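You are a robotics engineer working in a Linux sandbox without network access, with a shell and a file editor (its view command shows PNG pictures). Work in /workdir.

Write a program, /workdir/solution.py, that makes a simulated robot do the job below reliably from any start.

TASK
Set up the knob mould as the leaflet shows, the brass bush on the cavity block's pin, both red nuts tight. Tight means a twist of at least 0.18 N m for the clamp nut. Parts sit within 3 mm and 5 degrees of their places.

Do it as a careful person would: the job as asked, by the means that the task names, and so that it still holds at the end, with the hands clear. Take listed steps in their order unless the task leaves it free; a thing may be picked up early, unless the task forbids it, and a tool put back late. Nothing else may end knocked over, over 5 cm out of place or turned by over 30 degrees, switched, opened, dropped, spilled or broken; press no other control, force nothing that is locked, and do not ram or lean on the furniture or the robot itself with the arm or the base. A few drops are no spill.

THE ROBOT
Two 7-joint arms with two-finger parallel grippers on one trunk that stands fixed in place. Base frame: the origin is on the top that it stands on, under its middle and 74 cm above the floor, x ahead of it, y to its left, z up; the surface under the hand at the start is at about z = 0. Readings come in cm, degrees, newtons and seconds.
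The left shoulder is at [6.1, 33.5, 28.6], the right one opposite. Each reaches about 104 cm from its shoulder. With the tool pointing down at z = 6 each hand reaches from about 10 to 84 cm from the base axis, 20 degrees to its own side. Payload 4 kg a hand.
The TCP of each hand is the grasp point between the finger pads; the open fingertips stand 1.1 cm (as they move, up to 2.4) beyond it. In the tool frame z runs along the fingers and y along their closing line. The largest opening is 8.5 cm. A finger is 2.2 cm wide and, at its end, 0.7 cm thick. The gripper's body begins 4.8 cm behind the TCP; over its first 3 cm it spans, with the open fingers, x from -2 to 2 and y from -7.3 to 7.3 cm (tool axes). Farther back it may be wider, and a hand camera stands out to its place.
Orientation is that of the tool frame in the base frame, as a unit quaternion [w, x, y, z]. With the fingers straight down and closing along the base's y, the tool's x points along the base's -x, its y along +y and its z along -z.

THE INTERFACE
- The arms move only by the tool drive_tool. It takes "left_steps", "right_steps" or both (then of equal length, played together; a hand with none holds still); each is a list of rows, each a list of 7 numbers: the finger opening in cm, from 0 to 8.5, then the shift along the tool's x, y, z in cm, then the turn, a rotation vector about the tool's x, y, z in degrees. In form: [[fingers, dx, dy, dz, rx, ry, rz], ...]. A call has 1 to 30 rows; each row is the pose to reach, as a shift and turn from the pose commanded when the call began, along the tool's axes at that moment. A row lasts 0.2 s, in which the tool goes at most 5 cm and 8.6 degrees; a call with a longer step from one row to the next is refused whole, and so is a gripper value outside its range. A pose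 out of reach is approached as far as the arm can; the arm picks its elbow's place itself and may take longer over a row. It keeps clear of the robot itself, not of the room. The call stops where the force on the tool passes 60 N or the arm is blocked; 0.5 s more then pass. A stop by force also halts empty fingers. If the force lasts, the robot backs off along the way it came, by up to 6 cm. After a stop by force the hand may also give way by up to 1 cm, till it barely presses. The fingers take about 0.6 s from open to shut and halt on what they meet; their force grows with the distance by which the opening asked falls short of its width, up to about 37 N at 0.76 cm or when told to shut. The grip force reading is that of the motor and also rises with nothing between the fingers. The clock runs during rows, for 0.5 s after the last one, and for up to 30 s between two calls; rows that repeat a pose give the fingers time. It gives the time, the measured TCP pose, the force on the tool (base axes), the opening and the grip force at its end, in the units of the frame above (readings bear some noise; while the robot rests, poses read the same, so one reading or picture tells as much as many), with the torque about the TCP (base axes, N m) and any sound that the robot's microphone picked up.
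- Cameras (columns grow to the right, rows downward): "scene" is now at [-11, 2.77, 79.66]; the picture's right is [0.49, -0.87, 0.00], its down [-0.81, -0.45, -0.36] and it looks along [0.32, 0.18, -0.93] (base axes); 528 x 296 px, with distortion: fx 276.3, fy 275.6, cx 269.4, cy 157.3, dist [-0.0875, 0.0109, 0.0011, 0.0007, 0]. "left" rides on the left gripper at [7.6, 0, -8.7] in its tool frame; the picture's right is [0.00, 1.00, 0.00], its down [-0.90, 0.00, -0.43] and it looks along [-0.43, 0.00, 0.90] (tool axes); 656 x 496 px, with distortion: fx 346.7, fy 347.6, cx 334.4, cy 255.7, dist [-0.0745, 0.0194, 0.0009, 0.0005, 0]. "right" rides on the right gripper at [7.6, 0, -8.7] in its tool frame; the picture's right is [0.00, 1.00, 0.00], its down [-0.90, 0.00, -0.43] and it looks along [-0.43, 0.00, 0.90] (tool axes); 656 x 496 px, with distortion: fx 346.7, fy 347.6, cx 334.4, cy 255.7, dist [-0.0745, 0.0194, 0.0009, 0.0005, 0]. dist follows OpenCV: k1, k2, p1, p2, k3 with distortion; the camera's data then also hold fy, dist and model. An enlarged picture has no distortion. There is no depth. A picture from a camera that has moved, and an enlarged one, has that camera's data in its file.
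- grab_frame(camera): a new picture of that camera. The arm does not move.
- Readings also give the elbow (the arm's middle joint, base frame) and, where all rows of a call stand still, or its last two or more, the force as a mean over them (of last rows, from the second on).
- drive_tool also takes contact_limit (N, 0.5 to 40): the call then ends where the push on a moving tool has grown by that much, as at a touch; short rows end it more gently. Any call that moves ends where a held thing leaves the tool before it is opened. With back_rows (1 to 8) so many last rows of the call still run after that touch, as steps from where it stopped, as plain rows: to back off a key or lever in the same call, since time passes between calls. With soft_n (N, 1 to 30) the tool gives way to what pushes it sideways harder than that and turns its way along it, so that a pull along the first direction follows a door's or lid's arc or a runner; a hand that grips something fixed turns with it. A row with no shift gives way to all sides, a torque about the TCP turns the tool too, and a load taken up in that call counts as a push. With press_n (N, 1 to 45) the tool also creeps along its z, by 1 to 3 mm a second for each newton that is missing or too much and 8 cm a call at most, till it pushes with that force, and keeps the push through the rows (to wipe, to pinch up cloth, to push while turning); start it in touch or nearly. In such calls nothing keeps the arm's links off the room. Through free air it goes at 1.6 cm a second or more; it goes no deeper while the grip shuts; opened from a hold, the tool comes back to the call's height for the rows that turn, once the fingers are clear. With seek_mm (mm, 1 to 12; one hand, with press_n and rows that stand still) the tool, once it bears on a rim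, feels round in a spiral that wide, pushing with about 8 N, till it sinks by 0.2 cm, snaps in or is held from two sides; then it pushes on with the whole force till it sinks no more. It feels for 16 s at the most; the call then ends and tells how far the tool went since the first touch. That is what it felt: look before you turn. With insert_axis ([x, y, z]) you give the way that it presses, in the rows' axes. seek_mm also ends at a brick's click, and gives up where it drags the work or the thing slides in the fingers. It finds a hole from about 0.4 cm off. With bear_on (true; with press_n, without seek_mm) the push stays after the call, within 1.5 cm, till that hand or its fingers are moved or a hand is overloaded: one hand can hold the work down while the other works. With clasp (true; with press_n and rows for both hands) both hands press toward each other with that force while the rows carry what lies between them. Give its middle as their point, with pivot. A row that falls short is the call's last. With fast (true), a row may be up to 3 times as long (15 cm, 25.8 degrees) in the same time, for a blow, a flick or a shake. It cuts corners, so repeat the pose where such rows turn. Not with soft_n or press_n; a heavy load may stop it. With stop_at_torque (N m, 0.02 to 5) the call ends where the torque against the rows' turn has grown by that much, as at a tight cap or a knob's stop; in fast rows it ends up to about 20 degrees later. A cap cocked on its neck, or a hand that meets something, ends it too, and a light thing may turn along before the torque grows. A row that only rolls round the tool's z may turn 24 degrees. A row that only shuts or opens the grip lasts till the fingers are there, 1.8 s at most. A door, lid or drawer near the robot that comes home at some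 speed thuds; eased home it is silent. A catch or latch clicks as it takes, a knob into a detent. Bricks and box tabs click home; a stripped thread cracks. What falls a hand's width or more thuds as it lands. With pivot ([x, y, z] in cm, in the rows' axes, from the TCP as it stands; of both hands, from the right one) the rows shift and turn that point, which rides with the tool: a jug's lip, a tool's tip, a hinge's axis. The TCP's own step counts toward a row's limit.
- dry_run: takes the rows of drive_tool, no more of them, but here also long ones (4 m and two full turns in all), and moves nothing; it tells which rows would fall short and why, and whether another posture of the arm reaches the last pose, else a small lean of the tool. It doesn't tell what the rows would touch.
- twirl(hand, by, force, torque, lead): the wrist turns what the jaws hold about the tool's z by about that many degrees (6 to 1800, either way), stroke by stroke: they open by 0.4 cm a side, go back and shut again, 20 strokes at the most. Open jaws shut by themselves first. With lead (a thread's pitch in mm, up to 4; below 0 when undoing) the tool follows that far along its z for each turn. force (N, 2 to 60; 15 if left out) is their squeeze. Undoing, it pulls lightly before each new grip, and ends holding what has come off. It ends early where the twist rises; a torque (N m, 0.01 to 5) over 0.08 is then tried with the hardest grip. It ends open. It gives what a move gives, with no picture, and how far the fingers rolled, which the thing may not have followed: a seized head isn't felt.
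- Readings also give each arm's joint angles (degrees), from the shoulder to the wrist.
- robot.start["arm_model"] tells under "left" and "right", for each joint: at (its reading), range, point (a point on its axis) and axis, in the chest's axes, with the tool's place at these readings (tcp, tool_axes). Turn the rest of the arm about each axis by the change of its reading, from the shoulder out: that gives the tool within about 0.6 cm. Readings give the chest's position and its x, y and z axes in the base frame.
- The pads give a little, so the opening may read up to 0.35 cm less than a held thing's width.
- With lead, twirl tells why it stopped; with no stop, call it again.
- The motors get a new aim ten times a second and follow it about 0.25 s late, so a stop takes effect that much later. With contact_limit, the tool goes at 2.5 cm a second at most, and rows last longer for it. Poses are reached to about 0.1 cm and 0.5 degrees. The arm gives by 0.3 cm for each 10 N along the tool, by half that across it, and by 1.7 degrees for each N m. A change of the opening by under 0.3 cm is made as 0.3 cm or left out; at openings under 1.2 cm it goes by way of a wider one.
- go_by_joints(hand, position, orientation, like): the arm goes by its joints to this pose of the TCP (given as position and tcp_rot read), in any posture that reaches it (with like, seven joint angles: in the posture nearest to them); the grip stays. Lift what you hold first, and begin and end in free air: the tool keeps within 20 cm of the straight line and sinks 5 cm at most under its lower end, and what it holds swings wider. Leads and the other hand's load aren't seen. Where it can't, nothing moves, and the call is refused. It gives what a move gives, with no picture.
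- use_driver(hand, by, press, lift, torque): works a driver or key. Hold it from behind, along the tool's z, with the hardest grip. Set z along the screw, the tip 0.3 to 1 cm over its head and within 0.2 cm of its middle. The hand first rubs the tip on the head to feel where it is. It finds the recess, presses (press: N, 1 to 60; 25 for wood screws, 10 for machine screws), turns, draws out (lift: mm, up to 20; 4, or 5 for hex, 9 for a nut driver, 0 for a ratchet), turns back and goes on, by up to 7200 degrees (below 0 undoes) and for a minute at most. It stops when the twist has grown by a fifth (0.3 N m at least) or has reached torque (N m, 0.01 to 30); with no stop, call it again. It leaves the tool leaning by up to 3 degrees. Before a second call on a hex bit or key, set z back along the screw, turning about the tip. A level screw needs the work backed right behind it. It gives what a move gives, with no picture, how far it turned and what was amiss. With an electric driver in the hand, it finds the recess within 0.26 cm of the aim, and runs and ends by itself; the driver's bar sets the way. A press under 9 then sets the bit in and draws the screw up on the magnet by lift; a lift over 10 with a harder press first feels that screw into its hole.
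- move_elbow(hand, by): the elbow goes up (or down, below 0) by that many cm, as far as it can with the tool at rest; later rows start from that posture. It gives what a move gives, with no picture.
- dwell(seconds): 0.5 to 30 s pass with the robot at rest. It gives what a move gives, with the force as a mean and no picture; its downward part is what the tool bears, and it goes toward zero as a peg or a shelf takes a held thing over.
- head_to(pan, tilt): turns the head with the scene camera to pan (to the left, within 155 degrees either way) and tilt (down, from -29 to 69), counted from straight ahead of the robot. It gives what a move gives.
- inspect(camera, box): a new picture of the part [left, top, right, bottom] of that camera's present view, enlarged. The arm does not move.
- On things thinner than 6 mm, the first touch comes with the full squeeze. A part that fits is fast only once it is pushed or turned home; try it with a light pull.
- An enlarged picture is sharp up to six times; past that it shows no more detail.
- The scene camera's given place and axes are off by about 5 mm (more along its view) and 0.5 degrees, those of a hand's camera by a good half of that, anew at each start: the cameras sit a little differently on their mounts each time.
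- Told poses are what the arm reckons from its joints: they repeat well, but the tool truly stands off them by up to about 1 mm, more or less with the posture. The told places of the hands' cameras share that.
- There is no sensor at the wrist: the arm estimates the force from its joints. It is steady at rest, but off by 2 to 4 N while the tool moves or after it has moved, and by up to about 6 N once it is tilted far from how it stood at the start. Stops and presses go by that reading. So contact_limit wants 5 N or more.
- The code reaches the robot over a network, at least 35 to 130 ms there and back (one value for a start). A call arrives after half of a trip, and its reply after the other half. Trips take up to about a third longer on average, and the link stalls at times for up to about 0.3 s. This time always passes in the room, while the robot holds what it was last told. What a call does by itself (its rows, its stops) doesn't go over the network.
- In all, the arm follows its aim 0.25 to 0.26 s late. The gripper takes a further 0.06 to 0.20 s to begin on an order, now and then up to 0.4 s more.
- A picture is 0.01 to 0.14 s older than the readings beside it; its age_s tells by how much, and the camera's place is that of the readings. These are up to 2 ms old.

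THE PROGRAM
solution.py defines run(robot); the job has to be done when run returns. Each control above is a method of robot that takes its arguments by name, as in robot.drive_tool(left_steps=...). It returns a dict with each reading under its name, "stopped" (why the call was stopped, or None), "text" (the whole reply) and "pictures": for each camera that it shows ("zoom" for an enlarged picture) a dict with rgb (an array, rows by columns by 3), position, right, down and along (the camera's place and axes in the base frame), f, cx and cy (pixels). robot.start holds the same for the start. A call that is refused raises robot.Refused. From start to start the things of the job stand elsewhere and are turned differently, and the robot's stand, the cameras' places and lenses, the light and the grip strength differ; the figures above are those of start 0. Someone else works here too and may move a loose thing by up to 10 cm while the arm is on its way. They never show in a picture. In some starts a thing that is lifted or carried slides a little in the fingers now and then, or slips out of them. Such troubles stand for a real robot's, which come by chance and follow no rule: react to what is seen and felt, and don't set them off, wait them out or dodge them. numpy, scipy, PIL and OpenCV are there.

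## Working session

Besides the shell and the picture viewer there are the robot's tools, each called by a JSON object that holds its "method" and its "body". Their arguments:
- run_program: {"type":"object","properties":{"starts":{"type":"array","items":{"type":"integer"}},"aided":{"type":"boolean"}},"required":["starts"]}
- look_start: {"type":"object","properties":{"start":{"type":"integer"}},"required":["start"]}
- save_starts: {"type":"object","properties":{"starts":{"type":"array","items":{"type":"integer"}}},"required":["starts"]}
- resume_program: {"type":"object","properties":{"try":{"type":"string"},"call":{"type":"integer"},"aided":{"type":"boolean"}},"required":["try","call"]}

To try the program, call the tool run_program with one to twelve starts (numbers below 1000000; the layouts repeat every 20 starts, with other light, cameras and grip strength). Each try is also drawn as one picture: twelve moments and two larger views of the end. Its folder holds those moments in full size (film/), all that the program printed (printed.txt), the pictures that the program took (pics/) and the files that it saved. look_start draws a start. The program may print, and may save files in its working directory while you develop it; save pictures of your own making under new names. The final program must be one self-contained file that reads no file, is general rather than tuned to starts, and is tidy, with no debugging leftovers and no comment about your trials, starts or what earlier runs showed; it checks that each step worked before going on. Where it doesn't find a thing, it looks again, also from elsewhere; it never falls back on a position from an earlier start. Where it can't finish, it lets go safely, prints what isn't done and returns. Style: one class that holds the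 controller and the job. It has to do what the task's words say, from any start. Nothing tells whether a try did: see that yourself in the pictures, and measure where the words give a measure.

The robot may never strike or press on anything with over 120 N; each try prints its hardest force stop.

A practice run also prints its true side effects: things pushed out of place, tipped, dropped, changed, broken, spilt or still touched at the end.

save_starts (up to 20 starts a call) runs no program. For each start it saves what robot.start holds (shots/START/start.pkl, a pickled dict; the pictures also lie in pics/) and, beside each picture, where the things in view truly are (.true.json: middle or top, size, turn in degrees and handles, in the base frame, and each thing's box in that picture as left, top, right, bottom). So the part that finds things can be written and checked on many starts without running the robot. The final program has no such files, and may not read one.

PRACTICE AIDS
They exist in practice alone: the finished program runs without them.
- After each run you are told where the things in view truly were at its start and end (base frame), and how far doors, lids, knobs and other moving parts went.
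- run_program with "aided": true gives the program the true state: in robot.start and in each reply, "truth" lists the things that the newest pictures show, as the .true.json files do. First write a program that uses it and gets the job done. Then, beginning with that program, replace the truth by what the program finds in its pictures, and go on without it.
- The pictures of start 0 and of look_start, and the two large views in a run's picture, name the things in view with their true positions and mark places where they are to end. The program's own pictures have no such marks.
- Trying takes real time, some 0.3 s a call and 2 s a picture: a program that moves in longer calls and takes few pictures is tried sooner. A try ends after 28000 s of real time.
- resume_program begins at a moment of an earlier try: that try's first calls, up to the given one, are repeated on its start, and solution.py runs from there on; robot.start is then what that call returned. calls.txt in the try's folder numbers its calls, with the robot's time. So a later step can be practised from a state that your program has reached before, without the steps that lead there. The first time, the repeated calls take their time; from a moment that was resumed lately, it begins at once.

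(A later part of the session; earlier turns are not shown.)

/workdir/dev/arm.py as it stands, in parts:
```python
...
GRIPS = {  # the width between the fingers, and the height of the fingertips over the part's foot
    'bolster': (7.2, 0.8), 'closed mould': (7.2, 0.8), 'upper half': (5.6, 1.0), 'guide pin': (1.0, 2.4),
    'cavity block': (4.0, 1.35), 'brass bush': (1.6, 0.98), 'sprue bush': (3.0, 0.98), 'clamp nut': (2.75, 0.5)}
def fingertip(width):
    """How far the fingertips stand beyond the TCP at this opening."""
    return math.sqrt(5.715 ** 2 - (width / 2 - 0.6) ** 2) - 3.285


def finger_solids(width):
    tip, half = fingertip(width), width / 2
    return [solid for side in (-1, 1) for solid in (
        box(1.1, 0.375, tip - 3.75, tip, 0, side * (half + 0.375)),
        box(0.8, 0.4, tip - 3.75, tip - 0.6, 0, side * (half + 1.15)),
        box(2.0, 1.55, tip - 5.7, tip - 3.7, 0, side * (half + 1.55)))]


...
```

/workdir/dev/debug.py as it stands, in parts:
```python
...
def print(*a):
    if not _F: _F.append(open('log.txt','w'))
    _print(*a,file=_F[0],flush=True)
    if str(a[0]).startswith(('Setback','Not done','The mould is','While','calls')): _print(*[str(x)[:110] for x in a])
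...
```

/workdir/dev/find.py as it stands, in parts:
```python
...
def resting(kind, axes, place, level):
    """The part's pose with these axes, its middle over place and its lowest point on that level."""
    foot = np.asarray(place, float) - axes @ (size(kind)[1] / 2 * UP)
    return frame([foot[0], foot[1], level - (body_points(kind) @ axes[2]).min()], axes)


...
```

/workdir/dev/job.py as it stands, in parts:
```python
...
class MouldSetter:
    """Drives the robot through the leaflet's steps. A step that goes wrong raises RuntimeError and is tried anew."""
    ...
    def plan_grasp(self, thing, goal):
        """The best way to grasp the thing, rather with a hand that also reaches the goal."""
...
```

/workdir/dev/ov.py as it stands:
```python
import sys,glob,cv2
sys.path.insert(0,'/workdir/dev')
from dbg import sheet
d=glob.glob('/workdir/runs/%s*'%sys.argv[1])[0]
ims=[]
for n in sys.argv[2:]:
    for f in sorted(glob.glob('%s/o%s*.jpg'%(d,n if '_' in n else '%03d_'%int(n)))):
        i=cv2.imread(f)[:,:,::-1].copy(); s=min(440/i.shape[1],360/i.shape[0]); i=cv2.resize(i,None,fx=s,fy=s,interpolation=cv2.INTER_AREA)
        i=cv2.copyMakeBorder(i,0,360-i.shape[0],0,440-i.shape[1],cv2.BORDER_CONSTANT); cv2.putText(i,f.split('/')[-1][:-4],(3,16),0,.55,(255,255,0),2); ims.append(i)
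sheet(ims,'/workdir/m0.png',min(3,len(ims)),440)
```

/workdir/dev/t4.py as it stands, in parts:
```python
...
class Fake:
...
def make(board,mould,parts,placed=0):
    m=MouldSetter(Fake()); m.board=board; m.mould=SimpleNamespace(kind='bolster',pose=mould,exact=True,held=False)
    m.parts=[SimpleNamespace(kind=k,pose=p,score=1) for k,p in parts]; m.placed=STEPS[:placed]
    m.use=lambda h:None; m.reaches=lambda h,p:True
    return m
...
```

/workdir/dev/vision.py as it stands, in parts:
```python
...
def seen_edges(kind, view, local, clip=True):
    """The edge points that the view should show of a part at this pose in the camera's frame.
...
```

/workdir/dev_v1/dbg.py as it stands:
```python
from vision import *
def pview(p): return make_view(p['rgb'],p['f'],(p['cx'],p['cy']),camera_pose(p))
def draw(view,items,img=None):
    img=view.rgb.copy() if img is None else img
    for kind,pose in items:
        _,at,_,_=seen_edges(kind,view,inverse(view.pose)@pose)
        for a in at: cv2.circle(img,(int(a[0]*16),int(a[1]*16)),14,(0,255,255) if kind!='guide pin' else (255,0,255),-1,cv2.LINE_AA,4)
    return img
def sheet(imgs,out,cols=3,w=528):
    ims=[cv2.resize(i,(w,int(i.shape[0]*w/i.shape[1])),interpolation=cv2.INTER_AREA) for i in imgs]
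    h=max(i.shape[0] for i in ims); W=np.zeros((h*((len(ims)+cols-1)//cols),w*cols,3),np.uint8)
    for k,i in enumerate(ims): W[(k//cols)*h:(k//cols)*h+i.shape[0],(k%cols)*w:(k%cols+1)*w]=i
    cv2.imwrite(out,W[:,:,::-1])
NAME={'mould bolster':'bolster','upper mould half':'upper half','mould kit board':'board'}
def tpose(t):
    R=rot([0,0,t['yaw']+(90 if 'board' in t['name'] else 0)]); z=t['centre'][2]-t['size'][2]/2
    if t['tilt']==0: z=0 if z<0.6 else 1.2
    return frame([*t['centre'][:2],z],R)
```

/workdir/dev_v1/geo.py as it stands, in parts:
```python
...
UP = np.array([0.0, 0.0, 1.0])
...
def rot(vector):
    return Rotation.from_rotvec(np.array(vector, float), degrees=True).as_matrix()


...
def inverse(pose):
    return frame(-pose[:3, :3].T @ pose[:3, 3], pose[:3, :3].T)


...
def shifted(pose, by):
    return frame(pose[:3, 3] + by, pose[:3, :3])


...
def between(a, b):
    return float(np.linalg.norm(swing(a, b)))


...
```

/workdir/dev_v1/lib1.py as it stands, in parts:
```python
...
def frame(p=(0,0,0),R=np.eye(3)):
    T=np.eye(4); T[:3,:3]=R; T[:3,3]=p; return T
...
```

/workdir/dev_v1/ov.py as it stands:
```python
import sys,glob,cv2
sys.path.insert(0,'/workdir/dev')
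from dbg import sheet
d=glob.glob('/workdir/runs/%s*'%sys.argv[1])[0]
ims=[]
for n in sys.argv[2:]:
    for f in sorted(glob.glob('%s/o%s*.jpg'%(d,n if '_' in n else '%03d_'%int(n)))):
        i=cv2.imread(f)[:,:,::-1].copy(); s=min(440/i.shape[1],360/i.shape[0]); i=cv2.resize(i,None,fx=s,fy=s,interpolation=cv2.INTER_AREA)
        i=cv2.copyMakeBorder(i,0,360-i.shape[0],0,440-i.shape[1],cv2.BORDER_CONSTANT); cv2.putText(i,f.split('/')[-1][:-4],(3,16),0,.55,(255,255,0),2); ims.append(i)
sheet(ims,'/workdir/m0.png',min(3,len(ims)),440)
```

{"method": "run_program", "body": {"starts": [15,16,17,18,24,30], "aided": true}}

```text
start 15: the program ran to its end; ended at 767 s after 368 calls; force stops 0; side effects: none; picture: runs/021_start15/film.png
truly, at the start (base frame, cm): mould bolster middle [28.3, 1.2, 4.6], turned 93.0 degrees; cavity block middle [25.5, -15.5, 2.7], turned 76.0 degrees; upper mould half middle [39.6, 18.8, 2.6], turned 27.0 degrees; sprue bush middle [33.0, -27.8, 2.2], turned 137.0 degrees; clamp nut middle [43.3, -13.8, 1.9], turned 124.0 degrees; clamp nut middle [37.8, -16.7, 1.9], turned 118.0 degrees; leaflet middle [63.3, -3.0, 13.3], turned -91.0 degrees; microfibre cloth middle [35.8, -51.3, 2.0], its own corners [[34.6, -49.8, 0.1], [30.3, -58.2, 0.1], [43.0, -52.7, 0.1], [42.3, -41.0, 0.1]], 22% lying open; mould kit board middle [35.9, -4.0, 1.2], turned -90.0 degrees; printed pot middle [83.0, -3.2, 42.8], turned -46.0 degrees; printed vase middle [83.0, -12.6, 45.3], turned -75.0 degrees
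truly, at the end (base frame, cm): mould bolster middle [28.3, 1.2, 4.6], turned 93.0 degrees; guide pin middle [26.5, 4.5, 4.2], turned -151.0 degrees; upper mould half middle [28.4, 1.1, 4.8], turned -87.0 degrees; sprue bush middle [28.4, 1.1, 6.4], turned 139.0 degrees; clamp nut middle [28.1, 6.8, 6.9], turned 133.0 degrees; clamp nut middle [28.6, -4.4, 6.9], turned -163.0 degrees; microfibre cloth middle [35.8, -51.3, 2.0], its own corners [[34.6, -49.8, 0.1], [30.3, -58.2, 0.1], [43.0, -52.7, 0.1], [42.3, -41.0, 0.1]], 22% lying open
Setback: the left arm was stopped: stopped in row 2 (left hand): the held thing left the tool; the commanded p
The mould is set up.
calls 368 pics 89 cpu 39

start 16: the program ran to its end; ended at 767 s after 367 calls; force stops 0; side effects: none; picture: runs/021_start16/film.png
truly, at the start (base frame, cm): mould bolster middle [14.3, 8.9, 4.1], turned -55.0 degrees; guide pin middle [25.8, 8.9, 3.2], turned 155.0 degrees; cavity block middle [19.5, -12.1, 2.7], turned 5.0 degrees; brass bush middle [14.2, -10.2, 0.8], turned -161.0 degrees; upper mould half middle [32.3, 21.8, 2.6], turned 95.0 degrees; sprue bush middle [38.5, -8.3, 2.2], turned 68.0 degrees; clamp nut middle [29.3, 4.9, 1.9], turned 40.0 degrees; clamp nut middle [35.1, 11.4, 1.9], turned 105.0 degrees; leaflet middle [56.8, 3.5, 13.3], turned -91.0 degrees; mould kit board middle [30.9, 6.0, 1.2], turned -90.0 degrees
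truly, at the end (base frame, cm): mould bolster middle [25.0, -4.0, 4.6], turned -24.0 degrees; guide pin middle [21.2, -4.2, 4.2], turned 153.0 degrees; guide pin middle [28.8, -3.9, 4.2], turned 151.0 degrees; upper mould half middle [25.1, -4.0, 4.8], turned -24.0 degrees; sprue bush middle [25.1, -4.0, 6.4], turned 75.0 degrees; clamp nut middle [19.9, -1.7, 6.9], turned -9.0 degrees; clamp nut middle [30.1, -6.3, 6.9], turned 69.0 degrees; microfibre cloth middle [30.8, -41.3, 2.0], its own corners [[29.7, -39.8, 0.1], [25.3, -48.2, 0.1], [38.0, -42.7, 0.1], [37.3, -31.0, 0.1]], 22% lying open
The mould is set up.
calls 367 pics 86 cpu 43

start 17: the program ran to its end; ended at 789 s after 390 calls; force stops 0; side effects: none; picture: runs/021_start17/film.png
truly, at the start (base frame, cm): mould bolster middle [15.7, 15.3, 4.0], turned -52.0 degrees; guide pin middle [30.3, 11.9, 3.2], turned 12.0 degrees; cavity block middle [28.6, -4.3, 2.7], turned 25.0 degrees; brass bush middle [23.1, -2.2, 2.0], turned 51.0 degrees; upper mould half middle [35.8, 26.5, 2.6], turned -177.0 degrees; sprue bush middle [24.6, -28.5, 2.2], turned 122.0 degrees; clamp nut middle [33.5, 4.4, 1.9], turned -153.0 degrees; clamp nut middle [43.7, 6.9, 1.9], turned 155.0 degrees; leaflet middle [62.5, -2.1, 13.3], turned -88.0 degrees; mould kit board middle [35.9, 1.0, 1.2], turned -90.0 degrees
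truly, at the end (base frame, cm): mould bolster middle [40.0, -9.0, 4.6], turned -82.0 degrees; guide pin middle [42.1, -12.1, 4.2], turned 99.0 degrees; guide pin middle [37.9, -5.8, 4.2], turned 105.0 degrees; cavity block middle [40.0, -8.9, 3.7], turned -43.0 degrees; brass bush middle [40.0, -8.9, 4.2], turned 43.0 degrees; upper mould half middle [40.0, -9.0, 4.8], turned 98.0 degrees; sprue bush middle [40.0, -9.0, 6.4], turned 115.0 degrees; clamp nut middle [39.3, -3.4, 6.9], turned 163.0 degrees; clamp nut middle [40.8, -14.5, 6.9], turned 136.0 degrees; microfibre cloth middle [35.8, -46.3, 2.0], its own corners [[34.6, -44.8, 0.1], [30.3, -53.2, 0.1], [43.0, -47.7, 0.1], [42.3, -36.0, 0.1]], 22% lying open
Setback: the clamp nut is not where it was seen.
The mould is set up.
calls 390 pics 100 cpu 46

start 18: the program ran to its end; ended at 918 s after 486 calls; force stops 0; side effects: none; picture: runs/021_start18/film.png
truly, at the start (base frame, cm): mould bolster middle [21.2, 3.4, 4.2], turned 105.0 degrees; guide pin middle [30.3, 23.3, 3.2], turned 43.0 degrees; cavity block middle [26.6, -11.8, 2.7], turned 135.0 degrees; brass bush middle [27.1, -18.2, 2.0], turned 40.0 degrees; upper mould half middle [44.4, 20.5, 2.6], turned -73.0 degrees; sprue bush middle [27.1, -24.5, 2.2], turned -19.0 degrees; clamp nut middle [35.7, 7.7, 1.9], turned 70.0 degrees; clamp nut middle [43.7, 1.4, 1.9], turned -15.0 degrees; microfibre cloth middle [35.8, -41.3, 2.0], its own corners [[34.7, -39.8, 0.1], [30.3, -48.2, 0.1], [43.0, -42.7, 0.1], [42.3, -31.0, 0.1]], 22% lying open; mould kit board middle [36.9, 5.2, 1.2], turned -90.0 degrees; leaflet middle [63.2, 2.5, 13.3], turned -90.0 degrees
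truly, at the end (base frame, cm): mould bolster middle [30.9, -3.0, 4.6], turned 155.0 degrees; guide pin middle [27.1, -3.1, 4.2], turned -62.0 degrees; guide pin middle [34.7, -2.9, 4.2], turned -125.0 degrees; cavity block middle [30.9, -3.0, 3.7], turned -159.0 degrees; brass bush middle [30.9, -3.0, 4.2], turned 47.0 degrees; upper mould half middle [30.9, -3.0, 4.8], turned -25.0 degrees; sprue bush middle [30.9, -3.0, 6.4], turned -14.0 degrees; clamp nut middle [36.0, -5.4, 6.9], turned -12.0 degrees; clamp nut middle [25.9, -0.6, 6.9], turned -47.0 degrees; microfibre cloth middle [35.8, -41.3, 2.0], its own corners [[34.7, -39.8, 0.1], [30.3, -48.2, 0.1], [43.0, -42.7, 0.1], [42.3, -31.0, 0.1]], 22% lying open
Setback: the bolster has slipped from the fingers.
Setback: the bolster has slipped from the fingers.
The mould is set up.
calls 486 pics 121 cpu 67

start 24: the program ran to its end; ended at 762 s after 362 calls; force stops 0; side effects: none; picture: runs/021_start24/film.png
truly, at the start (base frame, cm): mould bolster middle [23.8, 9.8, 4.6], turned -88.0 degrees; cavity block middle [15.2, 9.2, 2.3], turned 96.0 degrees; upper mould half middle [34.9, 35.1, 2.6], turned -175.0 degrees; sprue bush middle [26.4, -17.1, 2.2], turned 41.0 degrees; clamp nut middle [28.8, -1.6, 1.9], turned 20.0 degrees; clamp nut middle [40.8, 17.5, 1.9], turned 10.0 degrees; leaflet middle [57.2, 7.5, 13.3], turned -89.0 degrees; mould kit board middle [30.3, 10.0, 1.2], turned -88.0 degrees; microfibre cloth middle [30.8, -41.3, 2.0], its own corners [[29.7, -39.8, 0.1], [25.3, -48.2, 0.1], [38.0, -42.7, 0.1], [37.3, -31.0, 0.1]], 22% lying open
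truly, at the end (base frame, cm): mould bolster middle [23.8, 9.9, 4.6], turned -88.0 degrees; guide pin middle [22.0, 13.2, 4.2], turned -120.0 degrees; guide pin middle [25.6, 6.5, 4.2], turned -146.0 degrees; upper mould half middle [23.8, 9.9, 4.8], turned -88.0 degrees; sprue bush middle [23.8, 9.9, 6.4], turned 72.0 degrees; clamp nut middle [23.6, 15.5, 6.9], turned -10.0 degrees; clamp nut middle [24.0, 4.3, 6.9], turned 74.0 degrees; microfibre cloth middle [30.8, -41.3, 2.0], its own corners [[29.7, -39.8, 0.1], [25.3, -48.2, 0.1], [38.0, -42.7, 0.1], [37.3, -31.0, 0.1]], 22% lying open
Setback: the right arm was stopped: stopped in row 2 (right hand): the held thing left the tool; the commanded
The mould is set up.
calls 362 pics 88 cpu 41

start 30: the program ran to its end; ended at 2410 s after 2091 calls; force stops 1, the hardest at 60 N; side effects: none; picture: runs/021_start30/film.png
truly, at the start (base frame, cm): mould bolster middle [14.0, -3.5, 4.2], turned 164.0 degrees; cavity block middle [23.4, -18.1, 2.7], turned -19.0 degrees; upper mould half middle [32.2, 5.0, 2.6], turned 16.0 degrees; sprue bush middle [22.9, -34.9, 2.2], turned -152.0 degrees; clamp nut middle [28.7, -10.5, 1.9], turned 14.0 degrees; clamp nut middle [36.3, -15.5, 1.9], turned 38.0 degrees; leaflet middle [58.2, 2.9, 13.3], turned -90.0 degrees; microfibre cloth middle [30.8, -51.3, 2.0], its own corners [[29.6, -49.8, 0.1], [25.3, -58.2, 0.1], [38.0, -52.7, 0.1], [37.3, -41.0, 0.1]], 22% lying open; mould kit board middle [30.3, -5.8, 1.2], turned -87.0 degrees
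truly, at the end (base frame, cm): mould bolster middle [32.9, 18.6, 4.6], turned -166.0 degrees; upper mould half middle [32.9, 18.6, 4.8], turned 14.0 degrees; sprue bush middle [32.9, 18.6, 6.4], turned 164.0 degrees; clamp nut middle [30.2, 2.0, 2.6], turned 79.0 degrees; clamp nut middle [27.4, 17.2, 6.9], turned 33.0 degrees; microfibre cloth middle [30.8, -51.3, 2.0], its own corners [[29.6, -49.8, 0.1], [25.3, -58.2, 0.1], [38.0, -52.7, 0.1], [37.3, -41.0, 0.1]], 22% lying open
Setback: the clamp nut has slipped from the fingers.
Setback: the clamp nut does not go in.
Setback: the clamp nut does not go in.
Setback: the clamp nut does not go in.
Setback: the clamp nut does not go in.
Setback: the clamp nut does not go in.
Setback: the clamp nut does not go in.
Setback: the clamp nut does not go in.
Setback: the clamp nut does not go in.
Setback: the clamp nut does not go in.
Setback: the clamp nut does not go in.
Setback: the clamp nut does not go in.
Setback: the clamp nut does not go in.
Setback: the clamp nut does not go in.
Setback: the clamp nut does not go in.
Not done: clamp nut.
calls 2091 pics 477 cpu 345
```

```bash
cd /workdir; python3 dev/sumr.py 021 60 | grep -v "see bolster.*tilt [0-9.]* ERR.*tilt \(5\|6\|7\|8\|9\|1[0-9]\)$" | grep -v "sank and" | cut -c1-140 | head -90
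```

```text
== 021_start15
 #170 t194 l seat brass bush 0.61 local [-0. -0. 0.49] 0.1deg ERR [ 0.01 -0.11 0.44] tilt 0
 #178 stopped: stopped in row 2 (left hand): the held thing left the tool; the commanded pose is now the measured one
Setback: the left arm was stopped: stopped in row 2 (left hand): the held thing left the tool; the commanded pose is now the measured one.
 #259 t302 r seek sprue bush -0.2 [-0.1, 1.7, -5.3]
 #260 t302 r load sprue bush 0.94 d [-0. 0.04 -0.46] 0.1deg ERR [-0.01 -0.07 0.11] tilt 1
 #264 t306 r seat sprue bush 0.75 local [0. 0.01 0.36] 0.6deg ERR [-0.13 -0.02 0.11] tilt 1
== 021_start16
 #34 t56 r cal False [ 0.28 0.51 0.12 -0.09 0.09 -0.02] 0.012
 #47 t70 r grip bolster 7.19 7
 #268 t306 r seek sprue bush -0.01 [-0.3, -1.9, -5.7]
== 021_start17
 #35 t57 r cal False [ 0.11 0.03 -0.05 0.07 -0.07 0.26] 0.016
 #48 t72 r grip bolster 7.2 6
 #258 t293 l seek sprue bush -0.35 [0.8, -1.2, -2.2]
 #259 t293 l load sprue bush 0.92 d [-0. -0.03 -0.25] 0.0deg ERR [-0.01 0.08 -0.05] tilt 0
 #311 t518 l see clamp nut 0.00 at [43.67 6.93 1.9 ] tilt 0.0 ERR [-2.73 -6.97 0. ] tilt 0
Setback: the clamp nut is not where it was seen.
 #329 t534 l seat clamp nut 0.08 local [0. 0. 1.53] 0.0deg ERR [ 1.49 -11.05 1.53] tilt 0
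 #332 t539 l seat clamp nut 0.06 local [-0. -0. 0.66] 0.1deg ERR [ 1.48 -11.09 0.66] tilt 0
 #336 t545 l seat clamp nut 0.06 local [ 0. -0. 1.36] 0.0deg ERR [ 1.45 -11.09 1.36] tilt 0
== 021_start18
 #32 t47 l cal False [-0.01 -0.29 0.32 -0.04 -0.14 0.06] 0.011
 #51 t76 r cal False [ 0.07 0.11 0.17 -0.03 0.11 -0.17] 0.011
 #64 t93 r grip bolster 7.2 12
 #65 stopped: stopped in row 3 (right hand): the held thing left the tool; the commanded pose is now the measured one
Setback: the bolster has slipped from the fingers.
 #97 t135 r cal False [ 0.02 -0.02 0.02 -0. -0.02 0.02] 0.008
 #117 t165 l grip bolster 7.2 12
 #118 stopped: stopped in row 3 (left hand): the held thing left the tool; the commanded pose is now the measured one
Setback: the bolster has slipped from the fingers.
 #148 t201 l grip bolster 7.2 12
 #174 t233 l seat guide pin 0.15 local [-0. -0. -0.26] 0.1deg ERR [ 8.95 -22.26 1.88] tilt 0
 #178 t240 l seat guide pin 0.12 local [-0. -0. 0.78] 0.0deg ERR [ 8.94 -22.23 2.91] tilt 0
 #182 t246 l seat guide pin 0.06 local [-0. 0. 1.1] 0.1deg ERR [ 8.99 -22.24 3.24] tilt 0
 #287 t364 l in cavity block 0.87 [0.5, -0.8, 0.2] -0.0 True
 #289 t367 l seek cavity block 0.03 [0.9, -0.3, -0.8]
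 #343 t410 l load upper half 0.88 d [0. 0.06 0.45] 0.1deg ERR [-0.03 0.05 0.03] tilt 0
 #377 t455 l seek sprue bush -0.05 [1.6, -0.1, -5.7]
 #378 t455 l load sprue bush 0.90 d [-0. -0.03 -0.24] 0.6deg ERR [-0.05 0. 0.05] tilt 2
 #382 t458 l seat sprue bush 0.52 local [-0. -0. 0.21] 0.2deg ERR [0.03 0.05 0.06] tilt 2
== 021_start24
 #111 t135 r see cavity block 0.98 at [15.31 9.1 2.27] tilt 34.8 ERR [ 0.11 -0.1 -0.03] tilt 35
 #115 t137 r see cavity block 0.98 at [15.29 9.08 2.27] tilt 34.8 ERR [ 0.09 -0.12 -0.03] tilt 35
 #119 t142 r grip cavity block 3.96 16
 #129 t152 r in cavity block 0.4 [0.3, 0.6, 0.1] 0.45 False
 #164 t181 r seat brass bush 0.70 local [-0. -0. 0.38] 0.1deg ERR [ 0.02 -0.01 0.33] tilt 0
 #172 stopped: stopped in row 2 (right hand): the held thing left the tool; the commanded pose is now the measured one
Setback: the right arm was stopped: stopped in row 2 (right hand): the held thing left the tool; the commanded pose is now the measured one.
 #254 t293 l seek sprue bush -0.11 [0.6, -1.3, -4.6]
== 021_start30
 #33 t55 l cal False [-0.09 -0.05 0.1 -0. 0.06 0.01] 0.014
 #47 t76 l grip bolster 7.2 6
 #134 t178 r load guide pin 0.25 d [ 0. 0.01 -0.73] 18.7deg ERR [ 0.02 -0.09 0.63] tilt 1
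 #177 t232 l in cavity block 0.46 [-1.1, -0.4, 1.6] -0.1 True
 #179 t241 l seek cavity block 0.51 [-0.6, -0.3, -0.2]
 #180 t241 l load cavity block 0.62 d [ 0. 0.03 -0.04] 11.5deg ERR [ 0.01 0.09 -0.18] tilt 13
 #187 t247 l in cavity block 0.88 [0.6, 1.4, -0.6] 0.2 True
 #188 stopped: stopped in row 9 (left hand): the force on the tool passed its limit at 60 N (the readings are from after the stop); the comm
 #189 t251 l seek cavity block 0.38 [0.3, 0.7, -0.3]
 #265 t323 l grip sprue bush 2.96 20
 #278 t346 l seek sprue bush 0.09 [2.1, -2.6, -5.7]
 #285 t351 l seat sprue bush 0.95 local [ 0.01 -0.01 0.19] 0.5deg ERR [-0.01 -0.06 0.04] tilt 0
 #316 t392 r load clamp nut 0.53 d [0. 0.05 0.35] 0.4deg ERR [ 0.07 0.06 -0.01] tilt 0
 #318 stopped: stopped in row 8 (right hand): the held thing left the tool; the commanded pose is now the measured one
Setback: the clamp nut has slipped from the fingers.
 #337 t411 r seat clamp nut 0.05 local [-0. -0. 0.35] 0.1deg ERR [3.61 5.9 5.34] tilt 180
 #340 t414 r seat clamp nut 0.03 local [ 0. -0. 1.41] 0.1deg ERR [3.59 5.91 6.41] tilt 180
 #344 t420 r seat clamp nut 0.06 local [-0. -0. 0.39] 0.0deg ERR [3.6 5.93 5.39] tilt 180
 #388 t646 r see clamp nut 1.21 at [23.93 11.24 1.9 ] tilt 179.9 ERR [ 0.03 -0.06 0. ] tilt 180
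 #392 t650 r see clamp nut 1.17 at [23.95 11.24 1.9 ] tilt 179.8 ERR [ 0.05 -0.06 0. ] tilt 180
 #396 t658 r grip clamp nut 2.72 45
 #412 t680 r see clamp nut 1.05 at [27.73 2.19 2.59] tilt 89.6 ERR [-0.07 -0.01 -0.01] tilt 90
 #416 t682 r see clamp nut 0.96 at [27.75 2.22 2.59] tilt 89.7 ERR [-0.05 0.02 -0.01] tilt 90
 #436 t704 r see clamp nut 1.03 at [29.81 0.21 2.59] tilt 89.6 ERR [ 0.01 0.01 -0.01] tilt 90
 #440 t706 r see clamp nut 0.95 at [29.84 0.2 2.59] tilt 89.8 ERR [ 0.04 0. -0.01] tilt 90
 #460 t728 r see clamp nut 1.06 at [29.9 0.3 2.59] tilt 89.5 ERR [ 0. 0. -0.01] tilt 90
 #464 t730 r see clamp nut 0.97 at [29.94 0.32 2.59] tilt 89.7 ERR [ 0.04 0.02 -0.01] tilt 90
Setback: the clamp nut does not go in.
 #499 t771 r seat clamp nut 0.02 local [-0. -0. 0.33] 0.0deg ERR [10.92 2.77 0.33] tilt 0
 #502 t774 r seat clamp nut 0.10 local [ 0. -0. 0.28] 0.1deg ERR [10.93 2.8 0.28] tilt 0
 #506 t780 r seat clamp nut 0.07 local [-0. 0. 0.33] 0.0deg ERR [10.92 2.81 0.33] tilt 0
 #511 t785 r see clamp nut 1.04 at [29.83 0.33 2.59] tilt 89.6 ERR [ 0.03 0.03 -0.01] tilt 90
 #515 t787 r see clamp nut 0.98 at [29.86 0.32 2.59] tilt 89.8 ERR [ 0.06 0.02 -0.01] tilt 90
 #535 t811 r see clamp nut 1.05 at [29.95 1.02 2.59] tilt 89.6 ERR [ 0.05 0.02 -0.01] tilt 90
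 #539 t814 r see clamp nut 0.97 at [29.98 1.01 2.59] tilt 89.7 ERR [ 0.08 0.01 -0.01] tilt 90
 #559 t837 r see clamp nut 1.05 at [29.85 0.72 2.59] tilt 89.5 ERR [-0.05 0.02 -0.01] tilt 90
 #563 t839 r see clamp nut 0.96 at [29.9 0.73 2.59] tilt 89.7 ERR [-0. 0.03 -0.01] tilt 90
 #583 t862 r see clamp nut 1.02 at [29.96 0.94 2.59] tilt 89.7 ERR [-0.04 0.04 -0.01] tilt 90
 #587 t865 r see clamp nut 0.97 at [29.98 0.94 2.59] tilt 89.8 ERR [-0.02 0.04 -0.01] tilt 90
```

```bash
cd /workdir; cat dev/t4.py; grep -n "#3[89][0-9] \|#4[0-6][0-9] " runs/021_start30/log.txt | cut -c1-200; python3 dev/ov.py 021_start15 170_seat; cp m0.png m1.png;  python3 dev/ov.py 021_start30 134 175 173 180 416 464
```

```text
# offline planner check from truth-like poses
import pickle,sys,glob,time
sys.path.insert(0,'/workdir/dev')
from job import *
class Fake:
    class Refused(Exception): pass
    def __init__(s): s.start=pickle.load(open(sorted(glob.glob('/workdir/shots/*/start.pkl'))[0],'rb'))
def make(board,mould,parts,placed=0):
    m=MouldSetter(Fake()); m.board=board; m.mould=SimpleNamespace(kind='bolster',pose=mould,exact=True,held=False)
    m.parts=[SimpleNamespace(kind=k,pose=p,score=1) for k,p in parts]; m.placed=STEPS[:placed]
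    m.use=lambda h:None; m.reaches=lambda h,p:True
    return m
def why(m,thing):
    got=[]
    def ch(options,obst):
        rows=[]
        for o in options:
            e=m.effort(o)
            if e==math.inf: continue
            cloud=np.vstack([apply(p,o.points) for p in o.poses]); g=[distances(cloud,*ob).min() for ob in obst]
            rows.append((min(g),int(np.argmin(g)),o.cost,e,o.hand,o.opening,round(between(o.poses[-1][:3,2],-UP))))
        print(len(options),'options',len(rows),'reachable')
        for r in sorted(rows,reverse=True)[:4]: print('  gap %.2f obst %d cost %.1f eff %.1f'%r[:4],r[4:])
        for r in sorted([r for r in rows if r[0]>.3],key=lambda r:r[2]+r[3])[:2]: print('  ok gap %.2f obst %d cost %.1f eff %.1f'%r[:4],r[4:])
    m.choose=ch; m.plan_grasp(thing,list(SIDES))
if __name__=='__main__':
    B=frame([25.9,1,0]); R=rot([0,-15,0])@rot(84*UP); P=frame(np.array([11.2,2.1,4.3])-R@[0,0,3.4],R)
    m=make(B,P,[('guide pin',frame([18.5,4,1.2]))]); why(m,m.mould)
    B=frame([31.2,8.3,0],rot(-1*UP)); P=frame([25,16,1.2],rot(-178*UP))
    for a in (10,55,100,145):
        m=make(B,P,[('brass bush',resting('brass bush',rot(a*UP)@rot([0,90,0]),[23.6,23.8,0],1.2)),('upper half',frame([34,27.9,1.2],rot(-18*UP)))],3); why(m,m.parts[0])
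130:  #383 t638 r see closed mould 1.08 at [32.91 18.63  4.6 ] tilt 0.0 ERR [ 0.01  0.03 -0.  ] tilt 0
131:  #383 t638 r seat clamp nut 0.82 local [-0.   -0.    0.05] 0.2deg ERR [0.08 0.06 0.05] tilt 0
133:  #388 t646 r see clamp nut 1.21 at [23.93 11.24  1.9 ] tilt 179.9 ERR [ 0.03 -0.06  0.  ] tilt 180
134:  #392 t650 r see clamp nut 1.17 at [23.95 11.24  1.9 ] tilt 179.8 ERR [ 0.05 -0.06  0.  ] tilt 180
135:  #396 t658 r grip clamp nut 2.72 45
136:  #398 t659 r load clamp nut 0.71 d [-0.   -0.05 -0.05] 1.0deg ERR [ 0.01 -0.1   0.04] tilt 180
137:  #402 t668 r load clamp nut 0.63 d [-0.    0.01  0.01] 0.1deg ERR [0.05 0.07 0.07] tilt 89
138:  #412 t680 r see clamp nut 1.05 at [27.73  2.19  2.59] tilt 89.6 ERR [-0.07 -0.01 -0.01] tilt 90
139:  #416 t682 r see clamp nut 0.96 at [27.75  2.22  2.59] tilt 89.7 ERR [-0.05  0.02 -0.01] tilt 90
140:  #420 t688 r grip clamp nut 2.68 1
141:  #422 t690 r load clamp nut 0.58 d [-0.   -0.04 -0.  ] 0.1deg ERR [-0.01 -0.05  0.07] tilt 90
142:  #426 t694 r load clamp nut 0.57 d [-0.    0.01 -0.03] 0.3deg ERR [ 0.04  0.01 -0.02] tilt 90
143:  #436 t704 r see clamp nut 1.03 at [29.81  0.21  2.59] tilt 89.6 ERR [ 0.01  0.01 -0.01] tilt 90
144:  #440 t706 r see clamp nut 0.95 at [29.84  0.2   2.59] tilt 89.8 ERR [ 0.04  0.   -0.01] tilt 90
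145:  #444 t712 r grip clamp nut 2.72 0
146:  #446 t714 r load clamp nut 0.57 d [-0.   -0.05 -0.03] 0.1deg ERR [ 0.02 -0.02  0.05] tilt 90
147:  #450 t718 r load clamp nut 0.57 d [0.   0.02 0.04] 0.1deg ERR [ 0.03 -0.   -0.01] tilt 90
148:  #460 t728 r see clamp nut 1.06 at [29.9   0.3   2.59] tilt 89.5 ERR [ 0.    0.   -0.01] tilt 90
149:  #464 t730 r see clamp nut 0.97 at [29.94  0.32  2.59] tilt 89.7 ERR [ 0.04  0.02 -0.01] tilt 90
150:  #468 t736 r grip clamp nut 2.68 0
```

View /workdir/m0.png

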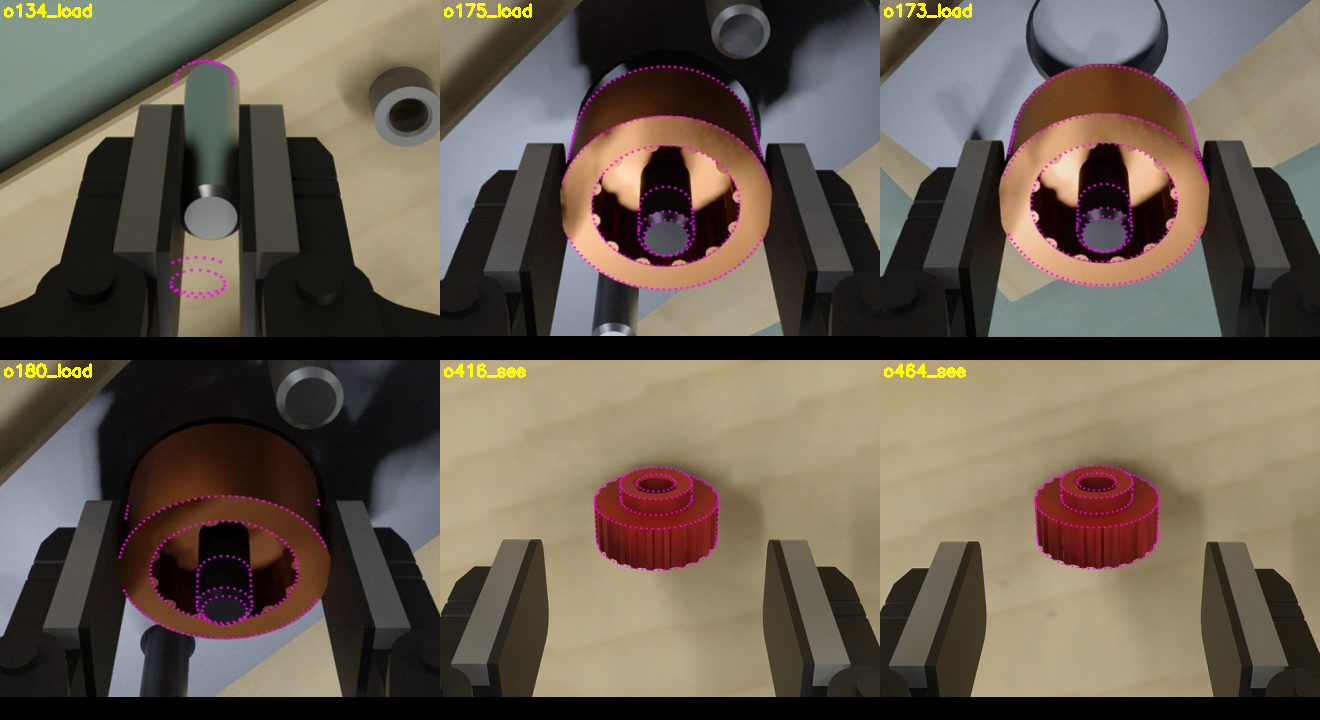

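View /workdir/m1.png

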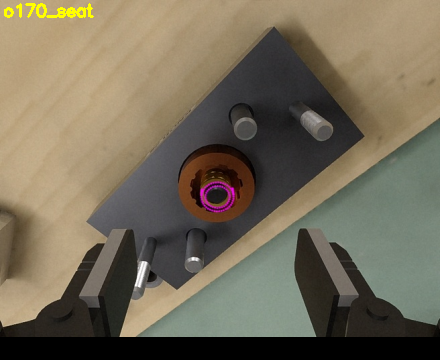

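```bash
cd /workdir/dev; sed -i 's/m.plan_grasp(thing,list(SIDES))/m.plan_grasp(thing,m.mould.pose[:3,3])/' t4.py; cat > t6.py <<'EOF'
from t4 import *
import time
B=frame([30.3,-5.8,0],rot(3*UP)); P=frame([32.9,18.6,1.2],rot(-166*UP))
for kind in ('clamp nut',):
  for a in range(0,360,30):
    m=make(B,P,[(kind,resting(kind,rot(a*UP)@rot([0,90,0]),[30,0.3,0],1.2))],7); m.route=lambda h,g,o=():[g]
    t=time.process_time(); o=m.plan_grasp(m.parts[0],P[:3,3])
    print(kind,a,o.hand,round(o.cost,1),'lean',round(between(o.poses[-1][:3,2],-UP)),'rel',round(between(o.poses[-1][:3,2],-o.part[:3,2])),round(time.process_time()-t,1))
EOF
python3 t6.py; grep -c "dry:" ../runs/021_start30/log.txt; grep "dry:" ../runs/021_start30/log.txt | head -5
```

```text
clamp nut 0 right 7.3 lean 45 rel 45 0.2
clamp nut 30 left 8.0 lean 45 rel 45 0.2
clamp nut 60 left 8.0 lean 45 rel 45 0.2
clamp nut 90 right 7.3 lean 45 rel 45 0.2
clamp nut 120 right 7.3 lean 45 rel 45 0.2
clamp nut 150 right 7.3 lean 45 rel 45 0.2
clamp nut 180 right 14.2 lean 0 rel 90 0.5
clamp nut 210 left 8.0 lean 45 rel 45 0.2
clamp nut 240 left 8.0 lean 45 rel 45 0.1
clamp nut 270 left 8.0 lean 45 rel 45 0.1
clamp nut 300 right 7.3 lean 45 rel 45 0.1
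clamp nut 330 right 7.3 lean 45 rel 45 0.2
0
```

```bash
cd /workdir/dev; cat > t7.py <<'EOF'
from t4 import *
m=MouldSetter(Fake()); cam=m.mounts['left']
for kind in ('guide pin','brass bush','clamp nut','cavity block','sprue bush'):
  w,h=GRIPS[kind]
  for dz in (-.4,-.2,0,.2,.4):
   o=[]
   for dx in (-.3,0,.3):
    for dy in (0,.3):
     v=SimpleNamespace(focal=300,centre=np.array([500.,500]),pose=shifted(cam,[dx,dy,0]),valid=np.ones((1000,1000),bool),screens=[(np.eye(4),finger_solids(w-.03))])
     P=frame([0,0,fingertip(w)+h+dz],np.diag([1.,-1,-1]))
     pts,_,_,sh=seen_edges(kind,v,inverse(v.pose)@P); o.append('%d/%.2f'%(len(pts),sh))
   print(kind,dz,o)
EOF
python3 t7.py; cd ..; python3 dev/ov.py 020_start7 133 136 137 139 ; grep "load guide pin" runs/02[01]*/log.txt | awk '{print $8}' | sort -n | tr '\n' ' '
```

```text
guide pin -0.4 ['45/0.37', '48/0.39', '45/0.37', '49/0.40', '45/0.37', '50/0.41']
guide pin -0.2 ['45/0.37', '50/0.41', '47/0.38', '51/0.42', '49/0.40', '53/0.43']
guide pin 0 ['49/0.40', '54/0.44', '53/0.43', '55/0.45', '53/0.43', '57/0.46']
guide pin 0.2 ['55/0.45', '58/0.48', '55/0.45', '59/0.48', '57/0.46', '61/0.50']
guide pin 0.4 ['57/0.46', '61/0.50', '59/0.48', '62/0.51', '61/0.50', '63/0.51']
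brass bush -0.4 ['77/0.65', '78/0.65', '77/0.65', '78/0.65', '77/0.65', '78/0.65']
brass bush -0.2 ['79/0.66', '78/0.65', '79/0.66', '78/0.65', '79/0.66', '78/0.65']
brass bush 0 ['79/0.66', '79/0.66', '79/0.66', '79/0.66', '79/0.66', '79/0.66']
brass bush 0.2 ['79/0.66', '82/0.68', '79/0.66', '82/0.68', '79/0.66', '82/0.68']
brass bush 0.4 ['81/0.68', '84/0.70', '81/0.68', '84/0.70', '81/0.68', '84/0.70']
clamp nut -0.4 ['105/0.71', '105/0.71', '105/0.71', '105/0.71', '105/0.71', '105/0.71']
clamp nut -0.2 ['105/0.71', '105/0.71', '105/0.71', '105/0.71', '105/0.71', '105/0.71']
clamp nut 0 ['105/0.71', '105/0.71', '105/0.71', '105/0.71', '105/0.71', '105/0.71']
clamp nut 0.2 ['107/0.73', '107/0.72', '107/0.73', '107/0.72', '107/0.73', '107/0.72']
clamp nut 0.4 ['107/0.73', '108/0.73', '107/0.73', '108/0.73', '107/0.73', '108/0.73']
cavity block -0.4 ['291/0.87', '300/0.90', '289/0.86', '289/0.86', '289/0.86', '290/0.86']
cavity block -0.2 ['293/0.87', '302/0.90', '293/0.87', '293/0.87', '293/0.87', '293/0.87']
cavity block 0 ['297/0.89', '304/0.91', '297/0.89', '296/0.88', '295/0.88', '297/0.88']
cavity block 0.2 ['301/0.90', '305/0.91', '299/0.89', '300/0.90', '299/0.89', '300/0.89']
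cavity block 0.4 ['303/0.90', '307/0.92', '303/0.90', '303/0.90', '303/0.90', '304/0.90']
sprue bush -0.4 ['123/0.75', '123/0.74', '123/0.75', '123/0.74', '123/0.75', '123/0.74']
sprue bush -0.2 ['123/0.75', '123/0.74', '123/0.75', '123/0.74', '123/0.75', '123/0.74']
sprue bush 0 ['123/0.75', '123/0.74', '123/0.75', '123/0.74', '123/0.75', '123/0.74']
sprue bush 0.2 ['125/0.76', '125/0.75', '125/0.76', '125/0.75', '125/0.76', '125/0.75']
sprue bush 0.4 ['127/0.77', '127/0.77', '127/0.77', '127/0.77', '127/0.77', '127/0.77']
0.25 0.46 0.47 0.51 0.52 0.54 0.57 0.59 0.63 0.64 0.65 0.68 0.69 0.69 0.70 0.70 0.71 0.71 0.72 0.72 0.72 0.72 0.72 0.73 0.73 0.73 0.73 0.73 0.74 0.74 0.75 0.75 0.75 0.75 0.76 0.76 0.76 0.77 0.77 0.77 0.77 0.78 0.78 0.78 0.78 0.78 0.78 0.79 0.79 0.79 0.79 0.79 0.80 0.80 0.80 0.80 0.80 0.80 0.81 0.82 0.82 0.82 0.82 0.82 0.83 0.83 0.83 0.84 0.85 0.86 0.87 0.88 
```

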